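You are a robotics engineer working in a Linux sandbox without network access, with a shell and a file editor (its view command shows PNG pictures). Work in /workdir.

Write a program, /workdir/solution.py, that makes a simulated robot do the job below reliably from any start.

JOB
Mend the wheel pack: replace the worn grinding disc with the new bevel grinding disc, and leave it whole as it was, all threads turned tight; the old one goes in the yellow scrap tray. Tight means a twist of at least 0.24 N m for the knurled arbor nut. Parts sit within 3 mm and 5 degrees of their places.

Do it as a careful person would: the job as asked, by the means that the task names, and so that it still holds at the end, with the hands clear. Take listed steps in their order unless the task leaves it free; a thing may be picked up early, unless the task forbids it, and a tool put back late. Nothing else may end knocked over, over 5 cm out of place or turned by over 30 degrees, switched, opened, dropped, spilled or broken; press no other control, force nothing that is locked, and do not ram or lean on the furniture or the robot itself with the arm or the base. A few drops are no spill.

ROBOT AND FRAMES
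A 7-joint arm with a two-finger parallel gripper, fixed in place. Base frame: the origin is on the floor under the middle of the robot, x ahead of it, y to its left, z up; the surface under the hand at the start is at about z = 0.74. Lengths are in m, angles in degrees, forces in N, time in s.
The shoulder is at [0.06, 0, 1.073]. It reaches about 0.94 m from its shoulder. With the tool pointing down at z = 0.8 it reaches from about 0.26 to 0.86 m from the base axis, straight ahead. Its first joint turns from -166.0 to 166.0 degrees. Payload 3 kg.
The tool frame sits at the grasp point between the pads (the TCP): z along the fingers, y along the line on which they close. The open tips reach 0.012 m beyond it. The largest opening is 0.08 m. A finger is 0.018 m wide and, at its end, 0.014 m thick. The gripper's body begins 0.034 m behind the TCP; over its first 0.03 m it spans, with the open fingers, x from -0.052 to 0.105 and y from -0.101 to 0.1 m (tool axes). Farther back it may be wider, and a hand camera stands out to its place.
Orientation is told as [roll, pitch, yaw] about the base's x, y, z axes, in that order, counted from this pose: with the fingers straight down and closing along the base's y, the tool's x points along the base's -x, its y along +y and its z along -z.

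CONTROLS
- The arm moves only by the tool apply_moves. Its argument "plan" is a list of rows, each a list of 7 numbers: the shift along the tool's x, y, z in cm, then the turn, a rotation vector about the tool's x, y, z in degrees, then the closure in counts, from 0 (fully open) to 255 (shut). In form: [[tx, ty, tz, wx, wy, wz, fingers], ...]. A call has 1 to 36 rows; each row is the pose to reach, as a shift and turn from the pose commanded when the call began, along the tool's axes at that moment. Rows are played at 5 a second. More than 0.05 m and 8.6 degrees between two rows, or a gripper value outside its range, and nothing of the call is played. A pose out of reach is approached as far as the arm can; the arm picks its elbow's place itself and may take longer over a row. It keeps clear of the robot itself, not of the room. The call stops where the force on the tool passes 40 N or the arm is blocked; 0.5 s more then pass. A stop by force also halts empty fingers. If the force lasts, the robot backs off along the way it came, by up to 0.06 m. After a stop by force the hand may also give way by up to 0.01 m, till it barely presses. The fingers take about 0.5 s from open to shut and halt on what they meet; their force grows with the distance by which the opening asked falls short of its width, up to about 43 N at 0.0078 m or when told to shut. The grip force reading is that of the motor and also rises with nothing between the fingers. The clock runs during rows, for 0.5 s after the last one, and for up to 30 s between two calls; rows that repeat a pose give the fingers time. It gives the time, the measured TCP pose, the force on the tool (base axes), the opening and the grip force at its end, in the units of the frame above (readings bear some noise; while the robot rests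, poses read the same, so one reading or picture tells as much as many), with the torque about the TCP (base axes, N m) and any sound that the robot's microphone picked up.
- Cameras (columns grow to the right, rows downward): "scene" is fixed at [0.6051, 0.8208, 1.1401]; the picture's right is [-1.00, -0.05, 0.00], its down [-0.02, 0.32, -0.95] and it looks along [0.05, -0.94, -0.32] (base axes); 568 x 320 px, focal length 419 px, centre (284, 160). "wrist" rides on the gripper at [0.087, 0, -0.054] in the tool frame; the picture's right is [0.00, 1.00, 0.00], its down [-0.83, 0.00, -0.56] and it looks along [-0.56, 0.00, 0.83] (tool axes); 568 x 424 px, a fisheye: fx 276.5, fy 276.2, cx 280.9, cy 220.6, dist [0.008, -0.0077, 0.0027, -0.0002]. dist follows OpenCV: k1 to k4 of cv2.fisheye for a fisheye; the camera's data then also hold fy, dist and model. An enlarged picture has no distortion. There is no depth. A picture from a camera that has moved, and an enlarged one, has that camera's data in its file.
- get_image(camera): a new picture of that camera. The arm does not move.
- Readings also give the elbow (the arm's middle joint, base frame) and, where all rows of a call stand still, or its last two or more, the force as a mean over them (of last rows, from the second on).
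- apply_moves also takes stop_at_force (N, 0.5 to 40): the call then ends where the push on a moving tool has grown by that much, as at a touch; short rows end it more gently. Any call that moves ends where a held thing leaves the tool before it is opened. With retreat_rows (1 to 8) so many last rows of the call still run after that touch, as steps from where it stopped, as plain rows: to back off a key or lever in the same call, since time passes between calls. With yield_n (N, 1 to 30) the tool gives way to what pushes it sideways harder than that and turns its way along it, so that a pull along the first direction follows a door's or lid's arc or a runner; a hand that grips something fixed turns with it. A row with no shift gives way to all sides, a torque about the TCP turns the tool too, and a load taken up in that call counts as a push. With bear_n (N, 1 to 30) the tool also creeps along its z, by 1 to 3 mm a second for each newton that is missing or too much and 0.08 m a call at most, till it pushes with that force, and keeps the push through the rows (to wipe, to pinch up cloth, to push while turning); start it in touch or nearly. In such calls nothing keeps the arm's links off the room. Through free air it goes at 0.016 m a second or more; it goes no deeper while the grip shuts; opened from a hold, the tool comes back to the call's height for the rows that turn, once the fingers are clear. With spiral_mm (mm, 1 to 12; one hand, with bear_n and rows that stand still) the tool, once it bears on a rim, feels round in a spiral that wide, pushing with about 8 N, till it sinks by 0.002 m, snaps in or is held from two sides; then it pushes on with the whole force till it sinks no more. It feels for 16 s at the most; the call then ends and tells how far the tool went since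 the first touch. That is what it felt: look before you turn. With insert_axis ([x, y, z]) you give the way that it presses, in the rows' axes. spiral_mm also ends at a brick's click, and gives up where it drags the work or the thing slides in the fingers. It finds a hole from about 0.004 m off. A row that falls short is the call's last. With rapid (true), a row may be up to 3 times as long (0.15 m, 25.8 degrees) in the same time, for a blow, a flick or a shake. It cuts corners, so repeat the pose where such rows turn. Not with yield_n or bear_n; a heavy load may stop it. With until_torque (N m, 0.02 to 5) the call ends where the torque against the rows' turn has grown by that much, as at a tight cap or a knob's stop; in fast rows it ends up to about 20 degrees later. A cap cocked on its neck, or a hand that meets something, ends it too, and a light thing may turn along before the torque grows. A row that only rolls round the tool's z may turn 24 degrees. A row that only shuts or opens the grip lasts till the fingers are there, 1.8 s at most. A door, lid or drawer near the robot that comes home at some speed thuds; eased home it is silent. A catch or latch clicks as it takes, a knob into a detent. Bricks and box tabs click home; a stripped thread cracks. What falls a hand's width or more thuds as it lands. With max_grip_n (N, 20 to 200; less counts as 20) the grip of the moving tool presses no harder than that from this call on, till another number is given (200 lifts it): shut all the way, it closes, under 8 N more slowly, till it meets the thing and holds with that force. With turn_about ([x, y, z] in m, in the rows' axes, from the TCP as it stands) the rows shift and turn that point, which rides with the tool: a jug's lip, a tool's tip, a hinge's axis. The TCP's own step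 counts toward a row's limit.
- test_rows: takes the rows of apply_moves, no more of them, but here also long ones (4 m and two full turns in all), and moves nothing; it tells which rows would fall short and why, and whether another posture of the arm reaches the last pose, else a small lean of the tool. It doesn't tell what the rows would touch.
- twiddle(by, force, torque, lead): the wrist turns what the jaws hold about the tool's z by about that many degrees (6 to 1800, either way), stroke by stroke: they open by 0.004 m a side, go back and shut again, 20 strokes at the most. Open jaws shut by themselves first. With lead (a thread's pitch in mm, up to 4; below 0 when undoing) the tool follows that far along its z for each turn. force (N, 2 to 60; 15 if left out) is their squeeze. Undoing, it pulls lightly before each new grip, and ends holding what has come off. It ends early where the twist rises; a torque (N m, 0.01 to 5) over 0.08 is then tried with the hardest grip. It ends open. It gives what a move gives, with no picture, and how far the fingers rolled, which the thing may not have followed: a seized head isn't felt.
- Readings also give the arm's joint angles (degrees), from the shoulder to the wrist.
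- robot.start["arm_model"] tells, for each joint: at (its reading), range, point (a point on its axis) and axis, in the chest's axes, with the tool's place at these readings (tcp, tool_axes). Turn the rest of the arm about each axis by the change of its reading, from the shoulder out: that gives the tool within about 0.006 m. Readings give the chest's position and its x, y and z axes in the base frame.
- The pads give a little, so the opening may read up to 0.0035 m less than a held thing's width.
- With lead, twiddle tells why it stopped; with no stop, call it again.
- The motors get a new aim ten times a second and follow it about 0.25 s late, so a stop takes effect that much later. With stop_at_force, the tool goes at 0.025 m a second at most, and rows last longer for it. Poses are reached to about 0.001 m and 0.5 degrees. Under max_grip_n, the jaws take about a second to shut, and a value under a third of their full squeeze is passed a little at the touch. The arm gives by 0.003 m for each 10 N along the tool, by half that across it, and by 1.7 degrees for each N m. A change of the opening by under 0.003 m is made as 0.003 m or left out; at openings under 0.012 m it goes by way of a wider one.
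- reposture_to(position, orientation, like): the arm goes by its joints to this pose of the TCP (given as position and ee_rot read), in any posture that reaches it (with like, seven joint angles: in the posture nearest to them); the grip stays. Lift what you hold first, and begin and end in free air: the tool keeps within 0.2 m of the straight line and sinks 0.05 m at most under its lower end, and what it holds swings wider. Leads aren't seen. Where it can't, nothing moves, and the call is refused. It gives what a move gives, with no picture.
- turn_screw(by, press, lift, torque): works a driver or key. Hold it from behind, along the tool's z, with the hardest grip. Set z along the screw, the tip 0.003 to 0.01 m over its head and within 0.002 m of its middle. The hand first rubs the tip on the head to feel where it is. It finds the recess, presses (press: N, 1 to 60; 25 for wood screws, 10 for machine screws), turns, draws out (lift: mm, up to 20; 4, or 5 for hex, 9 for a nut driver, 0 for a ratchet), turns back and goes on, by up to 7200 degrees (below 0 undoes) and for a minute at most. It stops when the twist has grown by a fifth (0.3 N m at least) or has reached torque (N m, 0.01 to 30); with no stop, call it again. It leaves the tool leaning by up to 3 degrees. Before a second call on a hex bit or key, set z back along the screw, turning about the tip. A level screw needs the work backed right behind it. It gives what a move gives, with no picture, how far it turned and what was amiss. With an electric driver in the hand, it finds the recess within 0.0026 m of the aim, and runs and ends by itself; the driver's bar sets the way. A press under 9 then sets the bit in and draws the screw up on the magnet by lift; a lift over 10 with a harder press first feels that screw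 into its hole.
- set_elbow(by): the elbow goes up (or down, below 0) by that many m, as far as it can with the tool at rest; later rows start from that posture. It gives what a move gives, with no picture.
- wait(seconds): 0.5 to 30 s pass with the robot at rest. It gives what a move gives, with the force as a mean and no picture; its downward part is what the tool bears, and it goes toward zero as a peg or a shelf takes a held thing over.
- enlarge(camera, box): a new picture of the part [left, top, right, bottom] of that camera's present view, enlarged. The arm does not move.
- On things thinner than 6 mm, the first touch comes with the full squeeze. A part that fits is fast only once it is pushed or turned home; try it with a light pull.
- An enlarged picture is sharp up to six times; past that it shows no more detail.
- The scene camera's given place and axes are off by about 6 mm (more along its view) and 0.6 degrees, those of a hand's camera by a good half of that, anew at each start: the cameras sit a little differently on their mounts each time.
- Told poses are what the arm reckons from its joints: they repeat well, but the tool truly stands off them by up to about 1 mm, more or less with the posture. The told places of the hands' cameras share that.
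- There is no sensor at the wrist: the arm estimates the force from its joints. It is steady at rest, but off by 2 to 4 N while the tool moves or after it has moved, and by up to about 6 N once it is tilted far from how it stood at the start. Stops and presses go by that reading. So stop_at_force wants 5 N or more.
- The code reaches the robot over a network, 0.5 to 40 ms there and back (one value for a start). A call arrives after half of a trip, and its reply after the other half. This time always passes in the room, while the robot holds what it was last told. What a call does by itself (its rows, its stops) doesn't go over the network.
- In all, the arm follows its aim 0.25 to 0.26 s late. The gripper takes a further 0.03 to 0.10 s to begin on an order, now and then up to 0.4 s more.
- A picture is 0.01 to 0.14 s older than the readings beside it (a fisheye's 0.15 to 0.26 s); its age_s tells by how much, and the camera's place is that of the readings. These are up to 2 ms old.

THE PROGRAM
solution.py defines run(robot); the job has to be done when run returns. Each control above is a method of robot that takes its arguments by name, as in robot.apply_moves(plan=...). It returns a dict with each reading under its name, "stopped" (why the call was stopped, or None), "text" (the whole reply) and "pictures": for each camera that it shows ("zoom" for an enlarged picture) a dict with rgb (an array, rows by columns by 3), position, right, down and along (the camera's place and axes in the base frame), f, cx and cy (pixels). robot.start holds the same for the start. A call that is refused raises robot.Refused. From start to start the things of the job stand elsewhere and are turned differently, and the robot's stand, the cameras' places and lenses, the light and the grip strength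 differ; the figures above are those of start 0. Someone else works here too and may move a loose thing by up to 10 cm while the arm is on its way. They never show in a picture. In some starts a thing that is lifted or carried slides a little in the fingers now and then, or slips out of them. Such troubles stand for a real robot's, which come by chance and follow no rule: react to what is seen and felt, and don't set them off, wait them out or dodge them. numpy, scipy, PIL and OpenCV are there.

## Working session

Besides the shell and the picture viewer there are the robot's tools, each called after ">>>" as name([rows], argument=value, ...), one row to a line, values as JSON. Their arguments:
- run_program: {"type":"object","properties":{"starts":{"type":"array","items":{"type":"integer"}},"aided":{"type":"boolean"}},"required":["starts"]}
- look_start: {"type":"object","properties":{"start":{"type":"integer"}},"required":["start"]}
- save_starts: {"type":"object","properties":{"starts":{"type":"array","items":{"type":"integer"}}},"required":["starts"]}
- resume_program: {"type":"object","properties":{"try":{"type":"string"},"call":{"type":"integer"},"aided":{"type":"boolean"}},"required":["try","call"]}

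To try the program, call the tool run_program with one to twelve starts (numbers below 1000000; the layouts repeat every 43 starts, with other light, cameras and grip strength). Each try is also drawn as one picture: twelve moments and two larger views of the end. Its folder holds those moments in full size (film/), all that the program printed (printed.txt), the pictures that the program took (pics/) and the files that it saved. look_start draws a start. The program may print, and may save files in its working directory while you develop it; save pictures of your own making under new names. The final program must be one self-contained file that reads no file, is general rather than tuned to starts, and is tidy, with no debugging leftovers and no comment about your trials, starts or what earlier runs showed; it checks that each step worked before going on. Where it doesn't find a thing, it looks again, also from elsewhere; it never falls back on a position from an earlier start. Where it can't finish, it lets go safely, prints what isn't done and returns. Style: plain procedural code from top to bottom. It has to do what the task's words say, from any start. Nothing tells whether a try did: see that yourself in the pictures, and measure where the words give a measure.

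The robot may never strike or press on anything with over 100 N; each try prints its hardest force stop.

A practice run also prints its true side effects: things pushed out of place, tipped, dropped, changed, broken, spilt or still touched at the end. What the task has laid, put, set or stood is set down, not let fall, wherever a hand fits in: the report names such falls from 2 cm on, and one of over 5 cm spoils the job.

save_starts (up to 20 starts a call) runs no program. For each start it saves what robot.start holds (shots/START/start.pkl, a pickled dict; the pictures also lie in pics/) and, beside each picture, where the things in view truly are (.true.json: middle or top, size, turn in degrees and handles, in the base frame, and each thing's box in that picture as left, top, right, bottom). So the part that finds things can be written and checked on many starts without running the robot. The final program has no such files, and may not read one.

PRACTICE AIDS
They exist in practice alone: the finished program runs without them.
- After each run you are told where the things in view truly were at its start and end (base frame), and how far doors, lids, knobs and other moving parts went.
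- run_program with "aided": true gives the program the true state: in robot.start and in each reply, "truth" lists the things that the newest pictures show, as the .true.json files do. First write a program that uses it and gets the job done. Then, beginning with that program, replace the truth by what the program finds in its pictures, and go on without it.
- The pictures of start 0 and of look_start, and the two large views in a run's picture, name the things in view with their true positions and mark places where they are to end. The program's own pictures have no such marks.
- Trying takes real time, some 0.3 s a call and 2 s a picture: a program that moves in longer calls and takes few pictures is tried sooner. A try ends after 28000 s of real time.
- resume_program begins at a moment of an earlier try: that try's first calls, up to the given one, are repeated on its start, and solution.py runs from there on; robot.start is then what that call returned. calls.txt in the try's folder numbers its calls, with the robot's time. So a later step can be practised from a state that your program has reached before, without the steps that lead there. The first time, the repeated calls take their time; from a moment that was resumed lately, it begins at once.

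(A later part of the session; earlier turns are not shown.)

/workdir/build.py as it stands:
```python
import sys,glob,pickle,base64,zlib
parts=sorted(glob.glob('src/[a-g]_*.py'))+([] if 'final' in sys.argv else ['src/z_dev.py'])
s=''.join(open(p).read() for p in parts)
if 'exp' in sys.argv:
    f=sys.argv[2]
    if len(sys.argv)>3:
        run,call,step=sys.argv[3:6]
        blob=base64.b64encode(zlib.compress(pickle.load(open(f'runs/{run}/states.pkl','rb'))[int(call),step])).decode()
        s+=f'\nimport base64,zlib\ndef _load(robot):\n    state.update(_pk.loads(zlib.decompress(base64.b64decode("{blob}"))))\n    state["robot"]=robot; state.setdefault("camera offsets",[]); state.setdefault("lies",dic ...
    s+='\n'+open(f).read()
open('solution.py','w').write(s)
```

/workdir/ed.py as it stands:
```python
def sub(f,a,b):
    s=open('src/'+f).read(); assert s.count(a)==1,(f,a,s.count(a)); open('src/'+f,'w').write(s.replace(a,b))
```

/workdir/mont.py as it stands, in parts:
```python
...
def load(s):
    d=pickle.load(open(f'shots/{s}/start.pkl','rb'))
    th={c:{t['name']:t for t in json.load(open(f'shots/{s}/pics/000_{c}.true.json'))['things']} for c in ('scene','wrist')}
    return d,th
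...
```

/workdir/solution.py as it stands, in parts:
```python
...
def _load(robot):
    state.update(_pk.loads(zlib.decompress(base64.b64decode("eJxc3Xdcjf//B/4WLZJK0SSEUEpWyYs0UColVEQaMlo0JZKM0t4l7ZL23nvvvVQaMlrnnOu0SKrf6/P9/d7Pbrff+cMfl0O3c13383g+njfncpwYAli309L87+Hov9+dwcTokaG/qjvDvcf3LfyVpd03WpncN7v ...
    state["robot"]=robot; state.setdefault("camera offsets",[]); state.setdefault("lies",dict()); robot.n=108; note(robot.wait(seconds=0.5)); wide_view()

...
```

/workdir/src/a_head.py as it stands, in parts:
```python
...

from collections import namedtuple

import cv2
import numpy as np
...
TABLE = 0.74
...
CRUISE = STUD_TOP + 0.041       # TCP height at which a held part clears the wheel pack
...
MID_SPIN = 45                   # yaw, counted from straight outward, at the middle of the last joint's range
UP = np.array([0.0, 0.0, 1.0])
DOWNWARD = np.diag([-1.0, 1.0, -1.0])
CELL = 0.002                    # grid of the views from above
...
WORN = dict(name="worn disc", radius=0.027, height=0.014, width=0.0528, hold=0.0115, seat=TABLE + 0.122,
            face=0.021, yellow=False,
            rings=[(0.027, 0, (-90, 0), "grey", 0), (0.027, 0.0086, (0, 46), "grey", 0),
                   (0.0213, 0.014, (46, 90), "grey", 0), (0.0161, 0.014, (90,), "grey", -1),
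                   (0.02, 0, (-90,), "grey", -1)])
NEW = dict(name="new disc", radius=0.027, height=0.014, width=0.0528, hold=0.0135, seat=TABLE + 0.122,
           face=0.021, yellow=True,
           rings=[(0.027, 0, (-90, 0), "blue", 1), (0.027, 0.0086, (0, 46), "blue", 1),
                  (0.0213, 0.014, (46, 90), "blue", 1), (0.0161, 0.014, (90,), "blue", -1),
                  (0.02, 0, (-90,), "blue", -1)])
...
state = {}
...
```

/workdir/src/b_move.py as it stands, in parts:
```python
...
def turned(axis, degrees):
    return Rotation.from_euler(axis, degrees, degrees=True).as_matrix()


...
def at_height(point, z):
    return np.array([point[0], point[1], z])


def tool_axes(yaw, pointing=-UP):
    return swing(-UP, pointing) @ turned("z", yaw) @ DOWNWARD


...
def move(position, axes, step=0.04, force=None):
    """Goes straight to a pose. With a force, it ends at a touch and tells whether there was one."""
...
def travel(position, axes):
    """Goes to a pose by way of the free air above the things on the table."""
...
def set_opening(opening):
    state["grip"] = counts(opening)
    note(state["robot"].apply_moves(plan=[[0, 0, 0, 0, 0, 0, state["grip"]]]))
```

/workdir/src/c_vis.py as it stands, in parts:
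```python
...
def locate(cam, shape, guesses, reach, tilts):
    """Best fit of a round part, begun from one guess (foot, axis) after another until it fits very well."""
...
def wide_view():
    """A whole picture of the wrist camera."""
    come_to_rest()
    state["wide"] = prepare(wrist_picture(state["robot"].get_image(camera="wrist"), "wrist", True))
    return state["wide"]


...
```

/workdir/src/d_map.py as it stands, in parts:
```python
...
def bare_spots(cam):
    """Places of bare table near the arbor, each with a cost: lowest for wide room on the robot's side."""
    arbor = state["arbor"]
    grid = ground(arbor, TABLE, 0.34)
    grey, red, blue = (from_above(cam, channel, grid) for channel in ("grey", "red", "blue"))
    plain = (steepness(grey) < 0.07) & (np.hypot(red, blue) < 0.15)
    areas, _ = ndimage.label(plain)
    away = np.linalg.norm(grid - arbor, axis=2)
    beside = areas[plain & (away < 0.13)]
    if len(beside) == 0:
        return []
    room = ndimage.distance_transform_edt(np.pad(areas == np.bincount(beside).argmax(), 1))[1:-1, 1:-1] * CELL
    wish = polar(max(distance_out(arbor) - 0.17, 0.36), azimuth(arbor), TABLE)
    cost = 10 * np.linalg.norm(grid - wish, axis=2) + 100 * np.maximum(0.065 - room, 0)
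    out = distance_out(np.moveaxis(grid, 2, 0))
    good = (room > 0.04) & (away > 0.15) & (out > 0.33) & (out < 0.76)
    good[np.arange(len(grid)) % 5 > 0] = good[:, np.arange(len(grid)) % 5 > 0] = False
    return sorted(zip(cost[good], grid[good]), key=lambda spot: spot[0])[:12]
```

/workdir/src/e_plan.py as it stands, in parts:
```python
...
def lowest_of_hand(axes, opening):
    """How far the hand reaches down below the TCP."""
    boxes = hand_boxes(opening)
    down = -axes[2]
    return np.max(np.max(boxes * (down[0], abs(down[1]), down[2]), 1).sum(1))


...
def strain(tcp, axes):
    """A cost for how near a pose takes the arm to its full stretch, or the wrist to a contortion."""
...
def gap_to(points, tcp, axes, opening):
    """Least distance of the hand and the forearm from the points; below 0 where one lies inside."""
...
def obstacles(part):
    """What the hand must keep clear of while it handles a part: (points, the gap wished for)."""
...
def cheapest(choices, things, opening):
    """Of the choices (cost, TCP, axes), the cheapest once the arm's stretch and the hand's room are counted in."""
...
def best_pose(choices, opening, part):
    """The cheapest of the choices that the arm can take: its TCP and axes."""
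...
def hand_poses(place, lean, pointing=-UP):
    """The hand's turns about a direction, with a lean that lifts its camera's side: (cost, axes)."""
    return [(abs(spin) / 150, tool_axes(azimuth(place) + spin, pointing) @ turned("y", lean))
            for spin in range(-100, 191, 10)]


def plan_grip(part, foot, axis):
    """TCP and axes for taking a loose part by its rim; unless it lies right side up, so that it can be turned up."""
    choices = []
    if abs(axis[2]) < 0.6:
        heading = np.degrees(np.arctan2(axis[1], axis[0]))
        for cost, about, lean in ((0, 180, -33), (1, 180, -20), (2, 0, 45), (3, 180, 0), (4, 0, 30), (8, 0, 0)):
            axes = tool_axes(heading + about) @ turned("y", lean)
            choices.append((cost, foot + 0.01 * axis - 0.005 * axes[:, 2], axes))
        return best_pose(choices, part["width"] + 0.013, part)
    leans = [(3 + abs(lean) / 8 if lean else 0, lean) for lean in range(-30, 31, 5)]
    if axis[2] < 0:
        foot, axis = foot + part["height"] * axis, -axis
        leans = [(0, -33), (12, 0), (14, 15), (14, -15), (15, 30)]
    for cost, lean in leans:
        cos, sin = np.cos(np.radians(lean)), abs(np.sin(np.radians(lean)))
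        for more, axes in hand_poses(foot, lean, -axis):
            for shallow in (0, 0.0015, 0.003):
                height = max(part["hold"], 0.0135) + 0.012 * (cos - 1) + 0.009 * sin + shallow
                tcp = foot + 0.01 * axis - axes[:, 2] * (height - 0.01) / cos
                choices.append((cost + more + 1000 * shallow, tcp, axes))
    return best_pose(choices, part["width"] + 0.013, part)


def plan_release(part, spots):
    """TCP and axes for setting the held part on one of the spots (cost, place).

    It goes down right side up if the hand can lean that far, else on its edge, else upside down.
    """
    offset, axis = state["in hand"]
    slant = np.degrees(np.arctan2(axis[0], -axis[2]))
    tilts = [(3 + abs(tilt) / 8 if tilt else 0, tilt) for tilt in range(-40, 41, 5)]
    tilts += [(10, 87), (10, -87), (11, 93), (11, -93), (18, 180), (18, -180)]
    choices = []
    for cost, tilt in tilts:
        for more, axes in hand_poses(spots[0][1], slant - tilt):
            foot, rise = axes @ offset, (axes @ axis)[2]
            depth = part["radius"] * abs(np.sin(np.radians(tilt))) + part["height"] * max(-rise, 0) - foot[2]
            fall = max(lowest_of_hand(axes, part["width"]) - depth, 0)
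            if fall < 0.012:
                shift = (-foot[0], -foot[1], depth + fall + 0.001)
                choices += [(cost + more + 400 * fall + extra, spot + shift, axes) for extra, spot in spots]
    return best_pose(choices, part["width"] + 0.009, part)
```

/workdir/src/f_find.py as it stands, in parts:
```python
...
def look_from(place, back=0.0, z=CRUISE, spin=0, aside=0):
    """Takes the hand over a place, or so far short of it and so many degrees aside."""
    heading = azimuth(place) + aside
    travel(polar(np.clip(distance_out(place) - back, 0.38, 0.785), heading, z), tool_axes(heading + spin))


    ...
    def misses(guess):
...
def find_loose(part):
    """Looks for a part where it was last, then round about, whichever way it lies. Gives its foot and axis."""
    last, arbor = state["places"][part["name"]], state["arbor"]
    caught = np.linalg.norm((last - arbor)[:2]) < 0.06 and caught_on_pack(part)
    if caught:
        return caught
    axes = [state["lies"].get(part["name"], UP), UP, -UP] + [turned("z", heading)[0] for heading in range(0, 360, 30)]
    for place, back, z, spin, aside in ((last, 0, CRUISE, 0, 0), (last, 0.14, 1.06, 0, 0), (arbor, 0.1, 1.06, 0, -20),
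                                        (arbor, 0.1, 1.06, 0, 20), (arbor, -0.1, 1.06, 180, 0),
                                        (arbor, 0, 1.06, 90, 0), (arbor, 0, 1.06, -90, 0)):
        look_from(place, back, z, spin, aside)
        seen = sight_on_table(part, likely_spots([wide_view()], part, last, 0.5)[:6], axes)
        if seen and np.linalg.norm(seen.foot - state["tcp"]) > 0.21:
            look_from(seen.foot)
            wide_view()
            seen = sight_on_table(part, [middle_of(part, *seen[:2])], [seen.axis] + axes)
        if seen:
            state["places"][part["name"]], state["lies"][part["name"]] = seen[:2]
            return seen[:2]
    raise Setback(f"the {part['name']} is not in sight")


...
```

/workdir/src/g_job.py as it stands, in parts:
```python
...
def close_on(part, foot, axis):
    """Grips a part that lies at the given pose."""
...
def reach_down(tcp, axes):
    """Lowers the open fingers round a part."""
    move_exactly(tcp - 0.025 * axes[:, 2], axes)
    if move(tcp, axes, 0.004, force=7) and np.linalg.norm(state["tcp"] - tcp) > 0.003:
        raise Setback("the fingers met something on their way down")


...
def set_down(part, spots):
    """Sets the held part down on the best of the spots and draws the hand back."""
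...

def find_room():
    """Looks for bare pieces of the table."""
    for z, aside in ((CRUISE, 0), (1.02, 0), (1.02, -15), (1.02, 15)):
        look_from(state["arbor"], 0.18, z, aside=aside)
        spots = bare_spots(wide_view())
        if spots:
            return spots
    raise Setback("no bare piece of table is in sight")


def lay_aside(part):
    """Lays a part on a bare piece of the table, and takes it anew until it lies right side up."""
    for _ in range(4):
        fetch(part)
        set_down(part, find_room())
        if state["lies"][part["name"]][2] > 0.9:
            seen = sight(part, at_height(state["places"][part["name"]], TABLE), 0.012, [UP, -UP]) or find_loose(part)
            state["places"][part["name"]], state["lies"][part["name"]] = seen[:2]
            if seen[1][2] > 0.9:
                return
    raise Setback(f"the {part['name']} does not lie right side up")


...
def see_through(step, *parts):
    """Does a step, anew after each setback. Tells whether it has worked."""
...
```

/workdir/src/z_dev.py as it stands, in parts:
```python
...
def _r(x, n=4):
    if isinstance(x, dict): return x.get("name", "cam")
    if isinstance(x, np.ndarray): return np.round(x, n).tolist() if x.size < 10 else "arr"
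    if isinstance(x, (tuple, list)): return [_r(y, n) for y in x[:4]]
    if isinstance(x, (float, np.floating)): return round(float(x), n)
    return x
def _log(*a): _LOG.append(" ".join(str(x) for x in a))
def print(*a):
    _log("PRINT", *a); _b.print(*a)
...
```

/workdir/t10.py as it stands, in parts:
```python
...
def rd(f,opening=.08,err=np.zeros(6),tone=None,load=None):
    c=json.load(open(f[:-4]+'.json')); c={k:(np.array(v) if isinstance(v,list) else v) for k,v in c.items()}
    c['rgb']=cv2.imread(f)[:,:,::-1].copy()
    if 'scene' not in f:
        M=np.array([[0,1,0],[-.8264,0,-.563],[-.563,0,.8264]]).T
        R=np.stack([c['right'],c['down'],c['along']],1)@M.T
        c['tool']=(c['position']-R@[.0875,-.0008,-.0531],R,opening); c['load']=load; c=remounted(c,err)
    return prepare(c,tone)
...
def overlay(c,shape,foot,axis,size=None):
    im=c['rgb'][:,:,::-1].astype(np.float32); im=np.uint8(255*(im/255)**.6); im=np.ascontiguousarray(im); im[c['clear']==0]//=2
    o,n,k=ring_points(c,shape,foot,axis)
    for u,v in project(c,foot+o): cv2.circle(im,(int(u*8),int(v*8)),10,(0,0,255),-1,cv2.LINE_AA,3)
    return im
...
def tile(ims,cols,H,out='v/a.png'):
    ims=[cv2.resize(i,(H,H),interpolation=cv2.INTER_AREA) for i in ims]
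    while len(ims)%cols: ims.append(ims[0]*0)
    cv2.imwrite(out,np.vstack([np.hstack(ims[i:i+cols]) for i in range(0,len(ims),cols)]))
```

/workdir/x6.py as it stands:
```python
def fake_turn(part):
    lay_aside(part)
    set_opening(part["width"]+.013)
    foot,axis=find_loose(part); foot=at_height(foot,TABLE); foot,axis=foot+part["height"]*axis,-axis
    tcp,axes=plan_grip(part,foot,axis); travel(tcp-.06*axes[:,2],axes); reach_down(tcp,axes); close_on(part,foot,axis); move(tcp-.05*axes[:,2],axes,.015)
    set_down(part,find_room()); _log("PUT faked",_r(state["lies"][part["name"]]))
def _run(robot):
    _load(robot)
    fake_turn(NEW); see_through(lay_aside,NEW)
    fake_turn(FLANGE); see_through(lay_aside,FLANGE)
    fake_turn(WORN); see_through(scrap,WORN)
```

```bash
cd /workdir && cat > t25.py <<'E'
exec(open('t14.py').read().split("if __name__")[0])
import os
S=pickle.loads(pickle.load(open('runs/036_start0/states.pkl','rb'))[423,'scrap']); err=S['mount error']
def pic(n,kind='zoom',o=.0656):
    for d in (0,1,-1):
        f=f'runs/036_start0/pics/{n+d:03d}_{kind}.png'
        if os.path.exists(f): return rd(f,o,err)
if __name__=='__main__':
    ax=np.array([-.97,.24,0]); foot=np.array([.496,-.149,.767])-.007*ax
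    ims=[]
    for n in (430,481,486):
        c=pic(n); ims.append(np.uint8(255*(c['rgb'][:,:,::-1]/255.)**.7))
    for n in (430,481,486):
        c=pic(n); r=locate(c,WORN,[(foot,ax)],.008,True); print(r, misses(c,WORN,*r[:2])); ims.append(overlay(c,WORN,*r[:2]))
    tile(ims,3,480)
E
python t25.py
```

```text
Traceback (most recent call last):
  File "/workdir/t25.py", line 12, in <module>
    c=pic(n); ims.append(np.uint8(255*(c['rgb'][:,:,::-1]/255.)**.7))
                                       ~^^^^^^^
TypeError: 'NoneType' object is not subscriptable
```

View /workdir/v/a.png

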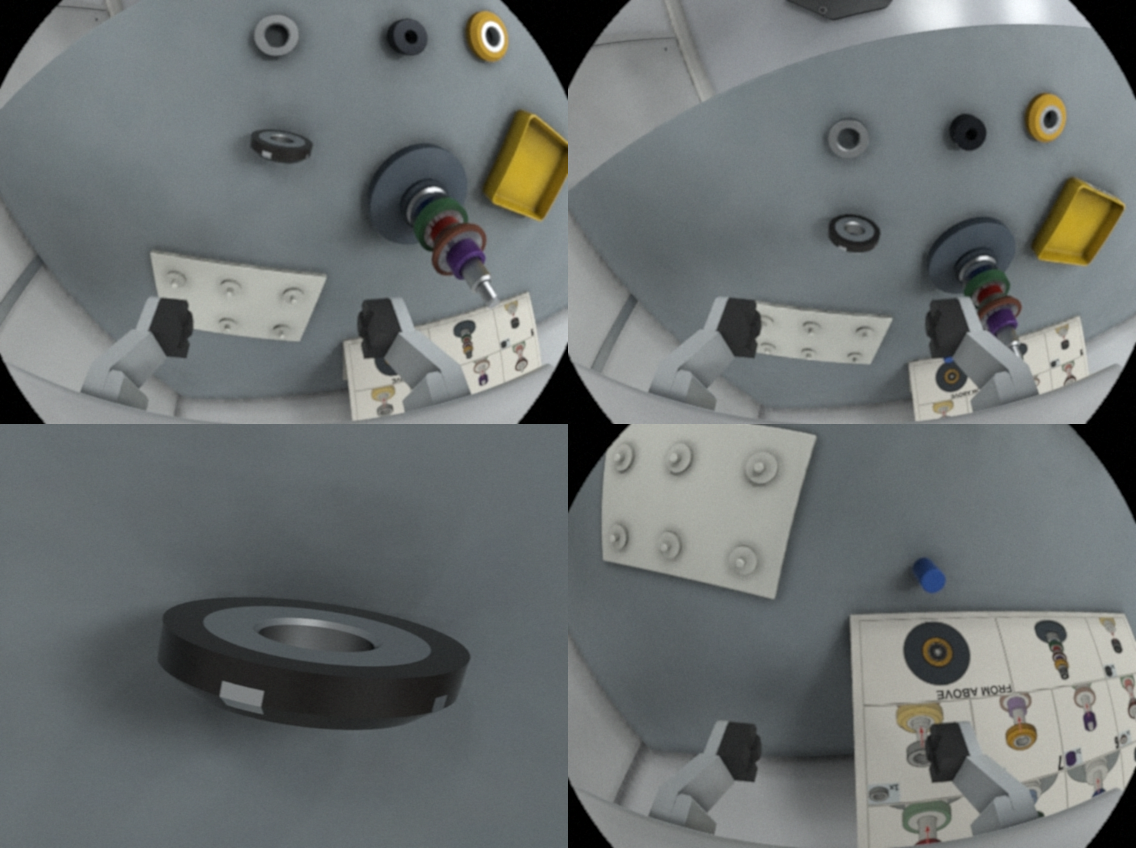

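```bash
cd /workdir && cat > t25.py <<'E'
exec(open('t14.py').read().split("if __name__")[0])
import os
def pics(run):
    L=open(f'runs/{run}/log.txt').read().split('\n'); out={}
    for kind,key in (('zoom',' enlarge '),('wrist',' get_image wrist')):
        zs=sorted(glob.glob(f'runs/{run}/pics/*{kind}.png'),key=lambda f:int(os.path.basename(f).split('_')[0])); ns=[int(l.split()[0]) for l in L if key in l]
        out.update(zip(ns[::-1],zs[::-1]))
    return out
S=pickle.loads(pickle.load(open('runs/036_start0/states.pkl','rb'))[423,'scrap']); err=S['mount error']; P=pics('036_start0')
def pic(n,o=.0656): return rd(P[n],o,err)
if __name__=='__main__':
    ax=np.array([-.97,.24,0]); foot=np.array([.496,-.149,.767])-.007*ax
    ims=[]
    for n in (430,481,486):
        c=pic(n); print(P[n]); ims.append(np.uint8(255*(c['rgb'][:,:,::-1]/255.)**.7))
    for n in (430,481,486):
        c=pic(n); r=locate(c,WORN,[(foot,ax)],.008,True); print(r, misses(c,WORN,*r[:2])); ims.append(overlay(c,WORN,*r[:2]))
    tile(ims,3,480)
E
python t25.py
```

```text
runs/036_start0/pics/464_zoom.png
runs/036_start0/pics/516_zoom.png
runs/036_start0/pics/521_zoom.png
(array([ 0.5034, -0.1554,  0.7561]), array([-0.9636,  0.2642,  0.0103]), np.float64(0.34306569343065696)) 0:-0.05(21/39) 1:-1.00(0/6) 2:+0.00(16/29) 3:-0.05(11/62)
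(array([ 0.4983, -0.1407,  0.7764]), array([-0.9617,  0.2598, -0.0778]), np.float64(0.291970802919708)) 0:+0.23(6/41) 1:+0.00(0/4) 2:+0.63(9/30) 3:-0.15(21/62)
(array([ 0.5   , -0.15  ,  0.7685]), array([-0.9732,  0.2262, -0.014 ]), np.float64(0.35294117647058826)) 0:-0.10(13/39) 1:+0.00(3/5) 2:+0.15(20/30) 3:-0.27(10/62)
```

View /workdir/v/a.png

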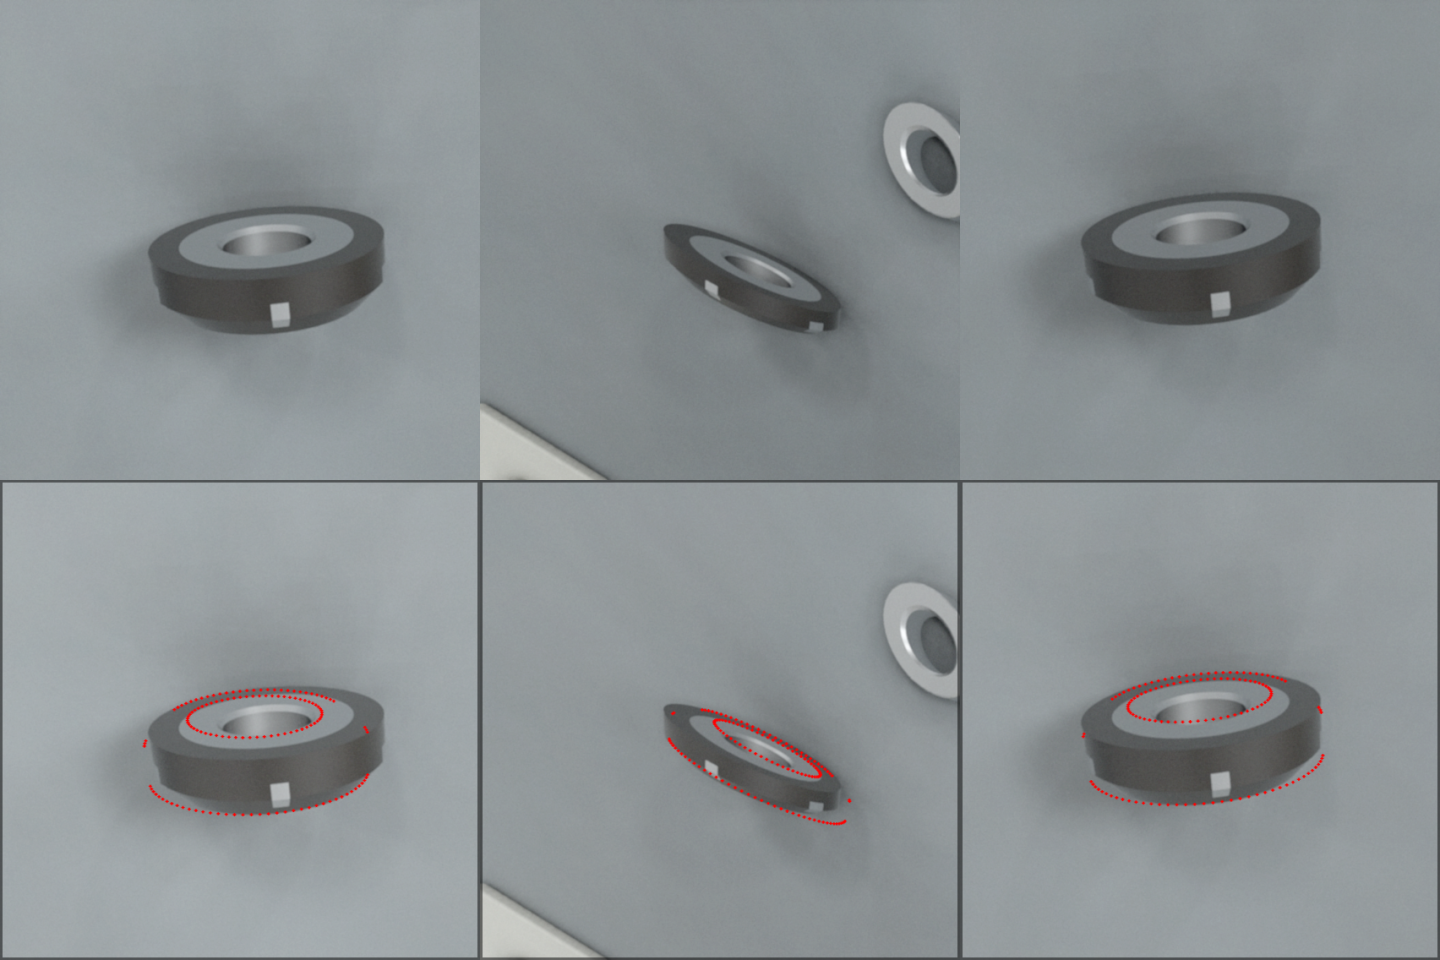

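```bash
cd /workdir && cat > t26.py <<'E'
exec(open('t25.py').read().split("if __name__")[0])
mid=np.array([.496,-.149,.767]); ims=[]
for n in (430,486):
    c=pic(n)
    for d in (0,-14,14,-7,7):
        ax=turned('z',-14+d)[:,0]; r=locate(c,WORN,[(mid-.007*ax,ax)],.016,True); print(n,d,r[0],r[1],'%.2f'%r[2], misses(c,WORN,*r[:2]))
        if d in(0,-14,14): ims.append(overlay(c,WORN,*r[:2]))
tile(ims,3,420)
E
python t26.py
```

```text
Traceback (most recent call last):
  File "/workdir/t26.py", line 1, in <module>
    exec(open('t25.py').read().split("if __name__")[0])
    ~~~~^^^^^^^^^^^^^^^^^^^^^^^^^^^^^^^^^^^^^^^^^^^^^^^
  File "<string>", line 1
    exec(open('t14.py').read().split("
                                     ^
SyntaxError: unterminated string literal (detected at line 1)
```

```bash
cd /workdir && cat > u.py <<'E'
exec(open('t10.py').read())
import os
def pics(run):
    L=open(f'runs/{run}/log.txt').read().split('\n'); out={}
    for kind,key in (('zoom',' enlarge '),('wrist',' get_image wrist')):
        zs=sorted(glob.glob(f'runs/{run}/pics/*{kind}.png'),key=lambda f:int(os.path.basename(f).split('_')[0])); ns=[int(l.split()[0]) for l in L if key in l]
        out.update(zip(ns[::-1],zs[::-1]))
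    return out
def load(run,call=None):
    """state at the last step before call; gives pic(n, opening)"""
    D=pickle.load(open(f'runs/{run}/states.pkl','rb')); k=max([k for k in D if call is None or k[0]<=call],key=lambda k:k[0])
    state.clear(); state.update(pickle.loads(D[k])); P=pics(run)
    return lambda n,o=.0656,**k: rd(P[n],o,state['mount error'],**k)
E
cat > t26.py <<'E'
exec(open('u.py').read())
pic=load('036_start0',423)
mid=np.array([.496,-.149,.767]); ims=[]
for n in (430,486):
    c=pic(n)
    for d in (0,-14,14,-7,7):
        ax=turned('z',-14+d)[:,0]; r=locate(c,WORN,[(mid-.007*ax,ax)],.016,True); print(n,d,r[0],r[1],'%.2f'%r[2], misses(c,WORN,*r[:2]))
        if d in(0,-14,14): ims.append(overlay(c,WORN,*r[:2]))
tile(ims,3,420)
E
python t26.py
```

```text
430 0 [ 0.4884 -0.1474  0.7682] [ 0.973  -0.2307 -0.0038] 0.97 0:-0.07(46/46) 1:-0.70(1/6) 2:+0.10(23/23) 4:+0.00(72/72)
430 -14 [ 0.4924 -0.1499  0.7593] [ 0.9476 -0.3196  0.0025] 0.23 0:+0.15(14/45) 1:-0.95(0/6) 2:-0.75(8/23) 4:+0.23(19/72)
430 14 [ 0.4879 -0.1557  0.763 ] [ 0.9918 -0.1275  0.013 ] 0.37 0:+0.00(25/45) 1:-0.60(1/5) 2:-0.28(2/25) 4:+0.00(21/72)
430 -7 [ 0.4884 -0.1474  0.7682] [ 0.973  -0.2307 -0.0038] 0.97 0:-0.07(46/46) 1:-0.70(1/6) 2:+0.10(23/23) 4:+0.00(72/72)
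430 7 [ 0.4884 -0.1474  0.7682] [ 0.973  -0.2307 -0.0038] 0.97 0:-0.07(46/46) 1:-0.70(1/6) 2:+0.10(23/23) 4:+0.00(72/72)
486 0 [ 0.4883 -0.1473  0.7683] [ 0.973  -0.2308 -0.0039] 0.97 0:-0.10(46/46) 1:-0.62(1/6) 2:+0.10(23/24) 4:+0.03(72/72)
486 -14 [ 0.49   -0.1485  0.7645] [ 0.9641 -0.264   0.0284] 0.45 0:-0.05(20/46) 1:+0.30(1/5) 2:+0.10(21/24) 4:-0.10(28/72)
486 14 [ 0.4877 -0.1566  0.7617] [ 0.9933 -0.1116  0.0304] 0.34 0:+0.10(20/46) 1:+1.00(0/4) 2:+0.10(4/25) 4:+0.00(19/72)
486 -7 [ 0.4883 -0.1473  0.7683] [ 0.973  -0.2308 -0.0039] 0.97 0:-0.10(46/46) 1:-0.62(1/6) 2:+0.10(23/24) 4:+0.03(72/72)
486 7 [ 0.4883 -0.1473  0.7683] [ 0.973  -0.2308 -0.0039] 0.97 0:-0.10(46/46) 1:-0.62(1/6) 2:+0.10(23/24) 4:+0.03(72/72)
```

```bash
cd /workdir && cat > t27.py <<'E'
exec(open('u.py').read())
pic=load('036_start0',168)
part=NEW; foot=np.array([.449,.114,.74]); axis=UP; lean=-33
things=obstacles(part); names=list(state['things'])+['base','stack','nut','flange','worn']
cos, sin = np.cos(np.radians(lean)), abs(np.sin(np.radians(lean)))
for more, axes in hand_poses(foot, lean, -axis):
    height = max(part["hold"], 0.0135) + 0.012 * (cos - 1) + 0.009 * sin
    tcp = foot + 0.01 * axis - axes[:, 2] * (height - 0.01) / cos
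    o=part['width']+.013
    print('%4.0f'%(more*150),'low %.4f'%(tcp[2]-lowest_of_hand(axes,o)-TABLE),'strain %.1f'%strain(tcp,axes),{n:round(1000*min(gap_to(p,q,axes,o) for q in (tcp,tcp-.06*axes[:,2]))) for n,(p,w) in zip(names,things) if gap_to(p,tcp,axes,o)<.02})
E
python t27.py; sed -n 47,51p runs/036_start0/log.txt | cut -c1-200
```

```text
 100 low 0.0015 strain 48.9 {'tray': -2}
  90 low 0.0015 strain 50.2 {'tray': 7}
  80 low 0.0015 strain 54.1 {'tray': 18}
  70 low 0.0015 strain 56.4 {}
  60 low 0.0015 strain 59.6 {}
  50 low 0.0015 strain 66.0 {}
  40 low 0.0015 strain 69.7 {}
  30 low 0.0015 strain 68.3 {}
  20 low 0.0015 strain 75.9 {}
  10 low 0.0015 strain 80.5 {'nut': 19}
   0 low 0.0015 strain 81.5 {'nut': 11}
  10 low 0.0015 strain 80.5 {'nut': 6}
  20 low 0.0015 strain 75.9 {'nut': 6}
  30 low 0.0015 strain 66.7 {'nut': 6}
  40 low 0.0015 strain 53.6 {'nut': 0}
  50 low 0.0015 strain 37.7 {'nut': -5}
  60 low 0.0015 strain 20.0 {'nut': -8}
  70 low 0.0015 strain 6.3 {'base': 18, 'nut': -9}
  80 low 0.0015 strain 3.2 {'nut': -9}
  90 low 0.0015 strain 2.1 {'stack': 6, 'nut': -7}
 100 low 0.0015 strain 1.4 {'tray': 17, 'base': -2, 'nut': -4}
 110 low 0.0015 strain 0.9 {'tray': 6, 'base': -8, 'stack': -1, 'nut': 3}
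 120 low 0.0015 strain 0.6 {'tray': -3, 'base': -7, 'stack': -25, 'nut': 6}
 130 low 0.0015 strain 0.4 {'tray': -2, 'base': -8, 'stack': -24, 'nut': 6}
 140 low 0.0015 strain 0.2 {'tray': -2, 'base': -8, 'stack': -24, 'nut': 6}
 150 low 0.0015 strain 0.1 {'tray': -6, 'base': -7, 'stack': -19, 'nut': 14}
 160 low 0.0015 strain 0.1 {'tray': -16, 'base': -8, 'stack': 11, 'worn': 13}
 170 low 0.0015 strain 0.0 {'tray': -17, 'base': 6, 'worn': -4}
 180 low 0.0015 strain 0.0 {'tray': -16, 'stack': 12, 'worn': -3}
 190 low 0.0015 strain 0.0 {'tray': -18, 'base': 19, 'worn': 0}
    150 enlarge wrist [222, 94, 328, 200]
  > locate ('new disc', [0.4487, 0.1142, 0.7406], 'tilt 0.4 share 1.00', 'tint', True) 0.1s
    151 test_rows every row is in reach
  > plan_grip ([0.4486, 0.1141, 0.7535], 'spin 0 lean 0') 0.2s
    152 t342 mv5 g45  [0.4486, 0.1142, 0.8133] [0.0, 0.1, 16.3] F [-0.4, 0.2, -0.6] Tz -0.09 o 0.0659 j [7, 10, 8, 155, -6, 15, 4] e-0.01  
```

```bash
cd /workdir && python - <<'E'
from ed import sub
sub('d_map.py','key=lambda spot: spot[0])[:12]','key=lambda spot: spot[0])')
s=open('src/e_plan.py').read()
a=s.index('def plan_grip'); b=s.index('def plan_release')
s=s[:a]+'''def rim_grips(part, foot, axis, leans):
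    """The grips (cost, TCP, axes) on a part that lies on a face, for the given leans (cost, degrees)."""
    choices = []
    for cost, lean in leans:
        cos, sin = np.cos(np.radians(lean)), abs(np.sin(np.radians(lean)))
        for more, axes in hand_poses(foot, lean, -axis):
            for shallow in (0, 0.0015, 0.003):
                height = max(part["hold"], 0.0135) + 0.012 * (cos - 1) + 0.009 * sin + shallow
                tcp = foot + 0.01 * axis - axes[:, 2] * (height - 0.01) / cos
                choices.append((cost + more + 1000 * shallow, tcp, axes))
    return sorted(choices, key=lambda choice: choice[0])


def plan_grip(part, foot, axis):
    """TCP and axes for taking a loose part by its rim; unless it lies right side up, so that it can be turned up."""
    if abs(axis[2]) < 0.6:
        heading = np.degrees(np.arctan2(axis[1], axis[0]))
        choices = []
        for cost, about, lean in ((0, 180, -33), (1, 180, -20), (2, 0, 45), (3, 180, 0), (4, 0, 30), (8, 0, 0)):
            axes = tool_axes(heading + about) @ turned("y", lean)
            choices.append((cost, foot + 0.01 * axis - 0.005 * axes[:, 2], axes))
    elif axis[2] < 0:
        leans = [(0, TURNING_LEAN), (12, 0), (14, 15), (14, -15), (15, 30)]
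        choices = rim_grips(part, foot + part["height"] * axis, -axis, leans)
    else:
        choices = rim_grips(part, foot, axis, [(3 + abs(lean) / 8 if lean else 0, lean) for lean in range(-30, 31, 5)])
    return best_pose(choices, part["width"] + 0.013, part)


def fit_for_turning(part, spots):
    """The first few of the spots at which the hand has room to take a part that lies upside down and turn it."""
    things, opening = obstacles(part), part["width"] + 0.013
    fit = (spot for spot in spots
           if cheapest(rim_grips(part, spot[1], UP, [(31, TURNING_LEAN)]), things, opening)[0] is not None)
    return list(islice(fit, 3))


'''+s[b:]
open('src/e_plan.py','w').write(s)
sub('a_head.py','from collections import namedtuple\n','from collections import namedtuple\nfrom itertools import islice\n')
sub('a_head.py','UP = np.array([0.0, 0.0, 1.0])\n','TURNING_LEAN = -33              # the hand\'s greatest lean toward its camera with the fingertips at the table\nUP = np.array([0.0, 0.0, 1.0])\n')
sub('g_job.py','''def find_room():
    """Looks for bare pieces of the table."""
    for z, aside in ((CRUISE, 0), (1.02, 0), (1.02, -15), (1.02, 15)):
        look_from(state["arbor"], 0.18, z, aside=aside)
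        spots = bare_spots(wide_view())
        if spots:
            return spots
''','''def find_room(part):
    """Looks for bare pieces of the table for the held part; if it must go down upside down, with room to turn it."""
    axis = state["in hand"][1]
    for z, aside in ((CRUISE, 0), (1.02, 0), (1.02, -15), (1.02, 15)):
        look_from(state["arbor"], 0.18, z, aside=aside)
        spots = bare_spots(wide_view())
        if axis[2] > 0 and axis[0] < 0.4:
            spots = fit_for_turning(part, spots[::3])
        if spots:
            return spots[:12]
''')
sub('g_job.py','set_down(part, find_room())','set_down(part, find_room(part))')
sub('f_find.py','''    axes = [state["lies"].get(part["name"], UP), UP, -UP] + [turned("z", heading)[0] for heading in range(0, 360, 30)]
''','''    axes = [state["lies"].get(part["name"], UP), UP, -UP]
    axes += [turned("z", heading) @ turned("y", tilt) @ UP
             for tilt, step in ((90, 12), (25, 60), (155, 60)) for heading in range(0, 360, step)]
''')
E
sed -i 's/find_room()/find_room(part)/' x6.py
cat > t27.py <<'E'
exec(open('u.py').read())
pic=load('036_start0',168)
L=open('runs/036_start0/log.txt').read().split('\n')
print([l[:150] for l in L[50:62]])
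c=pic(159,.0528,load=.03)
t=time.time(); sp=bare_spots(c); print(len(sp)); print(fit_for_turning(NEW,sp[::3]),time.time()-t)
E
python t27.py
```

```text
['    152 t342 mv5 g45  [0.4486, 0.1142, 0.8133] [0.0, 0.1, 16.3] F [-0.4, 0.2, -0.6] Tz -0.09 o 0.0659 j [7, 10, 8, 155, -6, 15, 4] e-0.01  ', '    153 t343 mv2 g45  [0.449, 0.1143, 0.7783] [0.0, 0.0, 16.4] F [1.6, 0.5, -1.2] Tz -0.15 o 0.0659 j [9, 17, 5, 153, -9, 10, 7] e-0.01  ', '    154 t345 mv7 g45 7 [0.4493, 0.1147, 0.7536] [0.0, 0.0, 16.4] F [-0.4, 0.0, -0.8] Tz -0.13 o 0.0659 j [11, 22, 3, 152, -11, 6, 8] e-0.01  ', '    155 t346 mv1 g255  [0.4492, 0.1146, 0.7535] [0.0, 0.0, 16.4] F [-0.3, 0.2, -0.8] Tz -0.12 o 0.0528 j [11, 22, 3, 152, -11, 6, 8] e-0.01  ', '    156 t347 mv4 g255  [0.4485, 0.1138, 0.8039] [0.0, 0.0, 16.4] F [-1.0, 1.2, -3.0] Tz -0.17 o 0.0528 j [7, 12, 8, 154, -7, 14, 5] e-0.01  ', '    157 t349 mv5 g255  [0.4484, 0.1135, 0.9452] [-0.1, 0.0, 16.4] F [0.3, 2.1, -0.6] Tz -0.1 o 0.0528 j [6, -13, 10, 154, 4, 39, -3] e0.01  ', '    158 t350 mv3 g255  [0.4391, 0.0093, 0.945] [0.1, -0.1, 1.2] F [-1.4, 1.6, -1.3] Tz -0.15 o 0.0528 j [-2, -17, 4, 158, 2, 39, -1] e0.01  ', '    160 get_image wrist ', '  > measure_hold ([0.7, -0.0, -0.5], [0.0, 0.0], False) 0.0s', '    161 test_rows every row is in reach', "  > plan_release ([0.4493, 0.1141, 0.7545], 'spin -0 lean 0') 0.1s", '    162 t352 mv3 g255  [0.4489, 0.114, 0.9446] [0.2, 0.0, 16.1] F [0.1, -0.9, -1.6] Tz -0.08 o 0.0528 j [7, -13, 10, 154, 4, 39, -2] e0.01  ']Traceback (most recent call last):
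  File "/workdir/t27.py", line 5, in <module>
    c=pic(159,.0528,load=.03)
  File "<string>", line 13, in <lambda>
KeyError: 159
```

```bash
cd /workdir && cat > t27.py <<'E'
exec(open('u.py').read())
for run in sorted(glob.glob('runs/017_*'))+['runs/016_start0','runs/024_start17']:
    run=run[5:]
    if not os.path.exists(f'runs/{run}/states.pkl'): print(run,'no states'); continue
    D=pickle.load(open(f'runs/{run}/states.pkl','rb')); k=min(k[0] for k in D if k[1]=='mount')
    pic=load(run,k)
    L=open(f'runs/{run}/log.txt').read().split('\n')
    i=[j for j,l in enumerate(L) if 'plan_release' in l][1]
    n=[int(l.split()[0]) for l in L[:i] if 'get_image wrist' in l][-1]
    c=pic(n,.0355,load=.0215)
    t=time.time(); sp=bare_spots(c); print(run,len(sp),[(round(a,1),b[:2]) for a,b in fit_for_turning(NEW,sp[::3])],'%.1f'%(time.time()-t))
E
python t27.py
```

```text
017_start1 237 [(np.float64(1.0), array([0.4509, 0.3716])), (np.float64(1.0), array([0.3309, 0.4716])), (np.float64(1.1), array([0.4609, 0.3616]))] 0.5
017_start15 617 [(np.float64(1.9), array([0.4179, 0.3184])), (np.float64(1.9), array([0.3879, 0.2084])), (np.float64(2.0), array([0.4079, 0.2384]))] 0.5
017_start17 44 [(np.float64(3.7), array([0.4368, 0.3922])), (np.float64(4.6), array([0.1968, 0.7422]))] 1.1
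017_start2 189 [(np.float64(2.1), array([0.2815, 0.6513])), (np.float64(2.2), array([0.2715, 0.6513])), (np.float64(2.2), array([0.3615, 0.6913]))] 1.2
017_start28 639 [(np.float64(1.0), array([0.1882, 0.4889])), (np.float64(1.0), array([0.1882, 0.4989])), (np.float64(1.1), array([0.1782, 0.4889]))] 0.3
017_start41 568 [(np.float64(1.0), array([0.5308, 0.3663])), (np.float64(1.0), array([0.4908, 0.3463])), (np.float64(1.0), array([0.5008, 0.3463]))] 0.3
017_start42 287 [(np.float64(0.7), array([0.3469, 0.4629])), (np.float64(0.9), array([0.3369, 0.4729])), (np.float64(1.0), array([0.3569, 0.4629]))] 0.8
017_start6 750 [(np.float64(0.9), array([0.342 , 0.4408])), (np.float64(0.9), array([0.352 , 0.4608])), (np.float64(1.0), array([0.332 , 0.4208]))] 0.2
016_start0 652 [(np.float64(1.0), array([ 0.4186, -0.086 ])), (np.float64(1.0), array([ 0.4786, -0.086 ])), (np.float64(1.1), array([ 0.4586, -0.096 ]))] 0.3
024_start17 54 [(np.float64(3.6), array([0.4355, 0.3933]))] 1.3
```

```bash
cd /workdir && cat > x6.py <<'E'
def fake_turn(part):
    lay_aside(part)
    set_opening(part["width"]+.013)
    foot,axis=find_loose(part); foot=at_height(foot,TABLE); foot,axis=foot+part["height"]*axis,-axis
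    for _ in range(3):
        tcp,axes=plan_grip(part,foot,axis); travel(tcp-.06*axes[:,2],axes); reach_down(tcp,axes); close_on(part,foot,axis); move(tcp-.05*axes[:,2],axes,.015)
        set_down(part,find_room(part)); _log("PUT faked",_r(state["lies"][part["name"]]))
        foot,axis=state["places"][part["name"]],state["lies"][part["name"]]
        if abs(axis[2])<.5: break
        set_opening(part["width"]+.013)
    set_opening(part["width"]+.013)
    # go on the wrong way round, so that the part truly ends upside down
    foot,axis=find_loose(part); _log("PUT found",_r(foot),_r(axis))
    foot,axis=foot+part["height"]*axis,-axis
    tcp,axes=plan_grip(part,foot,axis); travel(tcp-.06*axes[:,2],axes); reach_down(tcp,axes); close_on(part,foot,axis); move(tcp-.05*axes[:,2],axes,.015)
    set_down(part,find_room(part)); _log("PUT faked",_r(state["lies"][part["name"]]))
def _run(robot):
    _load(robot)
    fake_turn(NEW); see_through(mount,NEW)
E
python build.py exp x6.py 016_start0 108 mount && python -c "import solution" && echo ok
```

```text
ok
```

```bash
cd /workdir && python - <<'E'
s=open('x6.py').read()
s=s.replace('''_r(axis))
    foot,axis=foot+part["height"]*axis,-axis
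''','''_r(axis))
''')
open('x6.py','w').write(s)
E
python build.py exp x6.py 016_start0 108 mount && python -c "import solution" && echo ok
```

```text
ok
```

>>> resume_program(try="016_start0", call=108)

```text
start 0: the program ran to its end; ended at 1080 s after 532 calls; force stops 0; side effects: none; picture: runs/037_start0/film.png
truly, at the start (base frame, m): grinding arbor middle [0.619, 0.014, 0.822], turned -79.0 degrees; blue spacer middle [0.619, 0.014, 0.792], turned -79.0 degrees; flat grinding disc middle [0.619, 0.014, 0.804], turned -79.0 degrees; red spacer middle [0.619, 0.014, 0.817], turned -79.0 degrees; conical grinding disc middle [0.619, 0.014, 0.834], turned -79.0 degrees; purple spacer middle [0.619, 0.014, 0.853], turned -79.0 degrees; bevel grinding disc middle [0.755, -0.247, 0.759], turned 98.0 degrees; clamp flange middle [0.619, 0.014, 0.882], turned -79.0 degrees; knurled arbor nut middle [0.619, 0.014, 0.896], turned -79.0 degrees; worn grinding disc middle [0.619, 0.014, 0.869], turned -79.0 degrees; yellow scrap tray top [0.613, 0.195, 0.744], turned -117.0 degrees
truly, at the end (base frame, m): grinding arbor middle [0.619, 0.014, 0.822], turned -79.0 degrees; blue spacer middle [0.619, 0.014, 0.792], turned -79.0 degrees; flat grinding disc middle [0.619, 0.014, 0.804], turned -79.0 degrees; red spacer middle [0.619, 0.014, 0.817], turned -79.0 degrees; conical grinding disc middle [0.619, 0.014, 0.834], turned -79.0 degrees; purple spacer middle [0.619, 0.014, 0.853], turned -79.0 degrees; bevel grinding disc middle [0.41, 0.111, 0.766], turned -73.0 degrees; clamp flange middle [0.419, -0.087, 0.746], turned -94.0 degrees; knurled arbor nut middle [0.448, 0.014, 0.748], turned -37.0 degrees; worn grinding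 disc middle [0.612, 0.193, 0.751], turned -71.0 degrees; yellow scrap tray top [0.613, 0.195, 0.744], turned -117.0 degrees; scrap tray middle [0.613, 0.195, 0.754], turned -117.0 degrees; blue sealing cap middle [0.847, -0.025, 0.758], turned -100.0 degrees; peg board middle [0.737, -0.248, 0.752], turned -115.0 degrees
Setback: the new disc does not lie right side up.
Setback: the new disc does not lie right side up.
Setback: the new disc does not lie right side up.
Setback: the new disc is not in sight.
sim time 1079.9 calls 640
```

```bash
cd /workdir && grep -n -E "STEP|PUT|PRINT|plan_|locate|sight|measure_hold" runs/037_start0/log.txt | cut -c1-160 | head -90
```

```text
2:STEP lay_aside ['new disc'] call 111
3:STEP pick_up ['new disc'] call 111
10:  > locate ('new disc', [0.7554, -0.2472, 0.7519], 'tilt 8.4 share 0.99', 'tint', True) 0.1s
11:  > sight [-0.1, 0.11, 0.99] 0.1s
14:  > plan_grip ([0.7541, -0.2458, 0.7652], 'spin -0 lean 8') 0.1s
18:  > locate ('new disc', [0.7554, -0.2476, 0.7524], 'tilt 8.2 share 1.00', 'tint', True) 0.1s
19:  > sight [-0.1, 0.1, 0.99] 0.1s
28:  > locate ('new disc', [0.4381, 0.0082, 0.9331], 'tilt 0.5 share 1.00', 'tint', True) 0.1s
29:  > sight ([0.1, 0.1, 12.6], [-0.4, 0.1]) 0.1s
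30:  > measure_hold ([0.0, 0.0, 12.6], [-0.0, -0.0], np.True_) 0.1s
32:  > plan_release ([0.4486, 0.114, 0.7536], 'spin -0 lean 0') 0.1s
40:  > locate ('new disc', [0.4488, 0.1141, 0.7411], 'tilt 0.3 share 1.00', 'tint', True) 0.1s
46:  > locate ('new disc', [0.4488, 0.114, 0.7411], 'tilt 0.4 share 1.00', 'tint', True) 0.1s
48:  > plan_grip ([0.4487, 0.114, 0.7535], 'spin 0 lean 0') 0.2s
57:  > measure_hold ([0.4, 0.0, -0.5], [0.4, 0.0], False) 0.0s
59:  > plan_release ([0.519, -0.1061, 0.7545], 'spin 10 lean 0') 0.1s
66:PUT faked [-0.0, -0.0, -1.0]
69:  > plan_grip ([0.5221, -0.1086, 0.7563], 'spin 150 lean 33') 0.1s
82:  > measure_hold ([-2.1, -0.0, 4.2], [31.4, 0.1], False) 0.0s
84:  > plan_release ([0.4211, 0.1147, 0.7719], 'spin -1 lean 60') 0.1s
91:PUT faked [-0.9599, -0.2804, 0.0]
98:  > locate ('new disc', [0.5633, 0.1744, 0.7961], 'tilt 86.7 share 0.43', 'tint', True) 2.7s
99:  > sight none 2.8s
105:  > locate ('new disc', [0.6164, 0.1956, 0.7445], 'tilt 76.5 share 0.48', 'tint', False) 2.7s
106:  > sight none 2.7s
111:  > locate ('new disc', [0.6144, 0.2, 0.7459], 'tilt 89.1 share 0.32', 'tint', False) 2.7s
112:  > sight none 2.7s
117:  > locate ('new disc', [0.6115, 0.1941, 0.7446], 'tilt 0.5 share 0.49', 'tint', False) 2.7s
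118:  > sight none 2.7s
123:  > locate ('new disc', [0.3952, 0.1353, 0.7648], 'tilt 88.7 share 0.91', 'tint', True) 0.2s
124:  > sight [-0.97, -0.25, -0.02] 0.3s
128:  > locate ('new disc', [0.3964, 0.1346, 0.7686], 'tilt 90.1 share 0.89', 'tint', True) 0.5s
129:  > sight [-0.97, -0.25, 0.0] 0.5s
130:PUT found [0.41, 0.1381, 0.7686] [-0.9687, -0.2483, 0.0017]
132:  > plan_grip ([0.4003, 0.1356, 0.7736], 'spin -7 lean 0') 0.0s
143:  > measure_hold ([-10.0, -0.0, 5.3], [57.3, -0.1], False) 0.0s
145:  > plan_release ([0.4182, 0.1038, 0.7658], 'spin 10 lean 60') 0.1s
153:PUT faked [0.0, 0.0, 1.0]
154:STEP mount ['new disc'] call 240
155:STEP pick_up ['new disc'] call 240
162:  > locate ('new disc', [0.4082, 0.0994, 0.7553], 'tilt 178.8 share 1.00', 'tint', True) 0.2s
163:  > sight [-0.0, -0.0, -1.0] 0.2s
166:  > plan_grip ([0.4127, 0.095, 0.7609], 'spin 121 lean 33') 0.2s
171:  > locate ('new disc', [0.41, 0.0984, 0.7547], 'tilt 179.8 share 0.79', 'tint', True) 0.1s
172:  > sight [-0.0, -0.0, -1.0] 0.1s
178:  > measure_hold ([-2.0, -0.0, 7.7], [31.3, -0.3], False) 0.0s
179:STEP lay_aside ['new disc'] call 258
184:  > measure_hold ([-2.0, -0.0, 7.7], [31.3, -0.3], False) 0.0s
186:  > plan_release ([0.4241, 0.1156, 0.7736], 'spin -1 lean 60') 0.1s
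194:STEP pick_up ['new disc'] call 271
201:  > locate ('new disc', [0.3703, 0.1133, 0.7567], 'tilt 178.2 share 0.90', 'tint', True) 2.1s
202:  > sight [-0.0, -0.0, -1.0] 2.1s
205:  > plan_grip ([0.3746, 0.1125, 0.7585], 'spin 150 lean 33') 0.1s
210:  > locate ('new disc', [0.3733, 0.1128, 0.7552], 'tilt 179.5 share 0.98', 'tint', True) 0.1s
211:  > sight [-0.0, -0.0, -1.0] 0.1s
220:  > measure_hold ([-2.3, -0.0, 4.5], [31.1, 0.1], False) 0.0s
222:  > plan_release ([0.4212, 0.1147, 0.7722], 'spin -1 lean 60') 0.1s
229:STEP pick_up ['new disc'] call 300
236:  > locate ('new disc', [0.3788, 0.0881, 0.7565], 'tilt 177.8 share 1.00', 'tint', True) 0.2s
237:  > sight [-0.0, -0.0, -1.0] 0.2s
241:  > plan_grip ([0.3829, 0.0892, 0.7589], 'spin 180 lean 33') 0.2s
246:  > locate ('new disc', [0.3813, 0.0884, 0.7549], 'tilt 179.4 share 0.96', 'tint', True) 0.1s
247:  > sight [-0.0, -0.0, -1.0] 0.1s
256:  > measure_hold ([-2.4, -0.0, 4.5], [31.0, -0.0], False) 0.0s
258:  > plan_release ([0.4212, 0.1147, 0.7723], 'spin -1 lean 60') 0.1s
265:STEP pick_up ['new disc'] call 330
272:  > locate ('new disc', [0.3679, 0.0988, 0.7565], 'tilt 177.5 share 0.99', 'tint', True) 0.2s
273:  > sight [-0.0, -0.0, -1.0] 0.2s
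276:  > plan_grip ([0.3722, 0.0986, 0.7584], 'spin 160 lean 33') 0.1s
281:  > locate ('new disc', [0.3706, 0.0986, 0.755], 'tilt 179.5 share 0.99', 'tint', True) 0.1s
282:  > sight [-0.0, -0.0, -1.0] 0.1s
291:  > measure_hold ([-2.3, 0.0, 4.2], [31.0, 0.1], False) 0.0s
293:  > plan_release ([0.421, 0.1147, 0.772], 'spin -1 lean 60') 0.1s
301:PRINT Setback: the new disc does not lie right side up.
302:STEP back_off [] call 360
305:STEP mount ['new disc'] call 362
306:STEP pick_up ['new disc'] call 362
312:  > locate ('new disc', [0.3649, 0.1135, 0.757], 'tilt 177.9 share 0.84', 'tint', True) 2.1s
313:  > sight [-0.0, -0.0, -1.0] 2.2s
316:  > plan_grip ([0.3692, 0.1128, 0.7585], 'spin 150 lean 33') 0.1s
321:  > locate ('new disc', [0.3678, 0.1132, 0.7553], 'tilt 179.6 share 0.97', 'tint', True) 0.1s
322:  > sight [-0.0, -0.0, -1.0] 0.1s
328:  > measure_hold ([-2.3, -0.0, 4.3], [31.2, 0.1], False) 0.0s
329:STEP lay_aside ['new disc'] call 379
334:  > measure_hold ([-2.3, -0.0, 4.3], [31.2, 0.1], False) 0.0s
336:  > plan_release ([0.4211, 0.1147, 0.7721], 'spin -1 lean 60') 0.1s
343:STEP pick_up ['new disc'] call 391
350:  > locate ('new disc', [0.3886, 0.103, 0.7552], 'tilt 178.0 share 1.00', 'tint', True) 0.2s
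351:  > sight [-0.0, -0.0, -1.0] 0.2s
354:  > plan_grip ([0.3927, 0.102, 0.758], 'spin 150 lean 33') 0.1s
```

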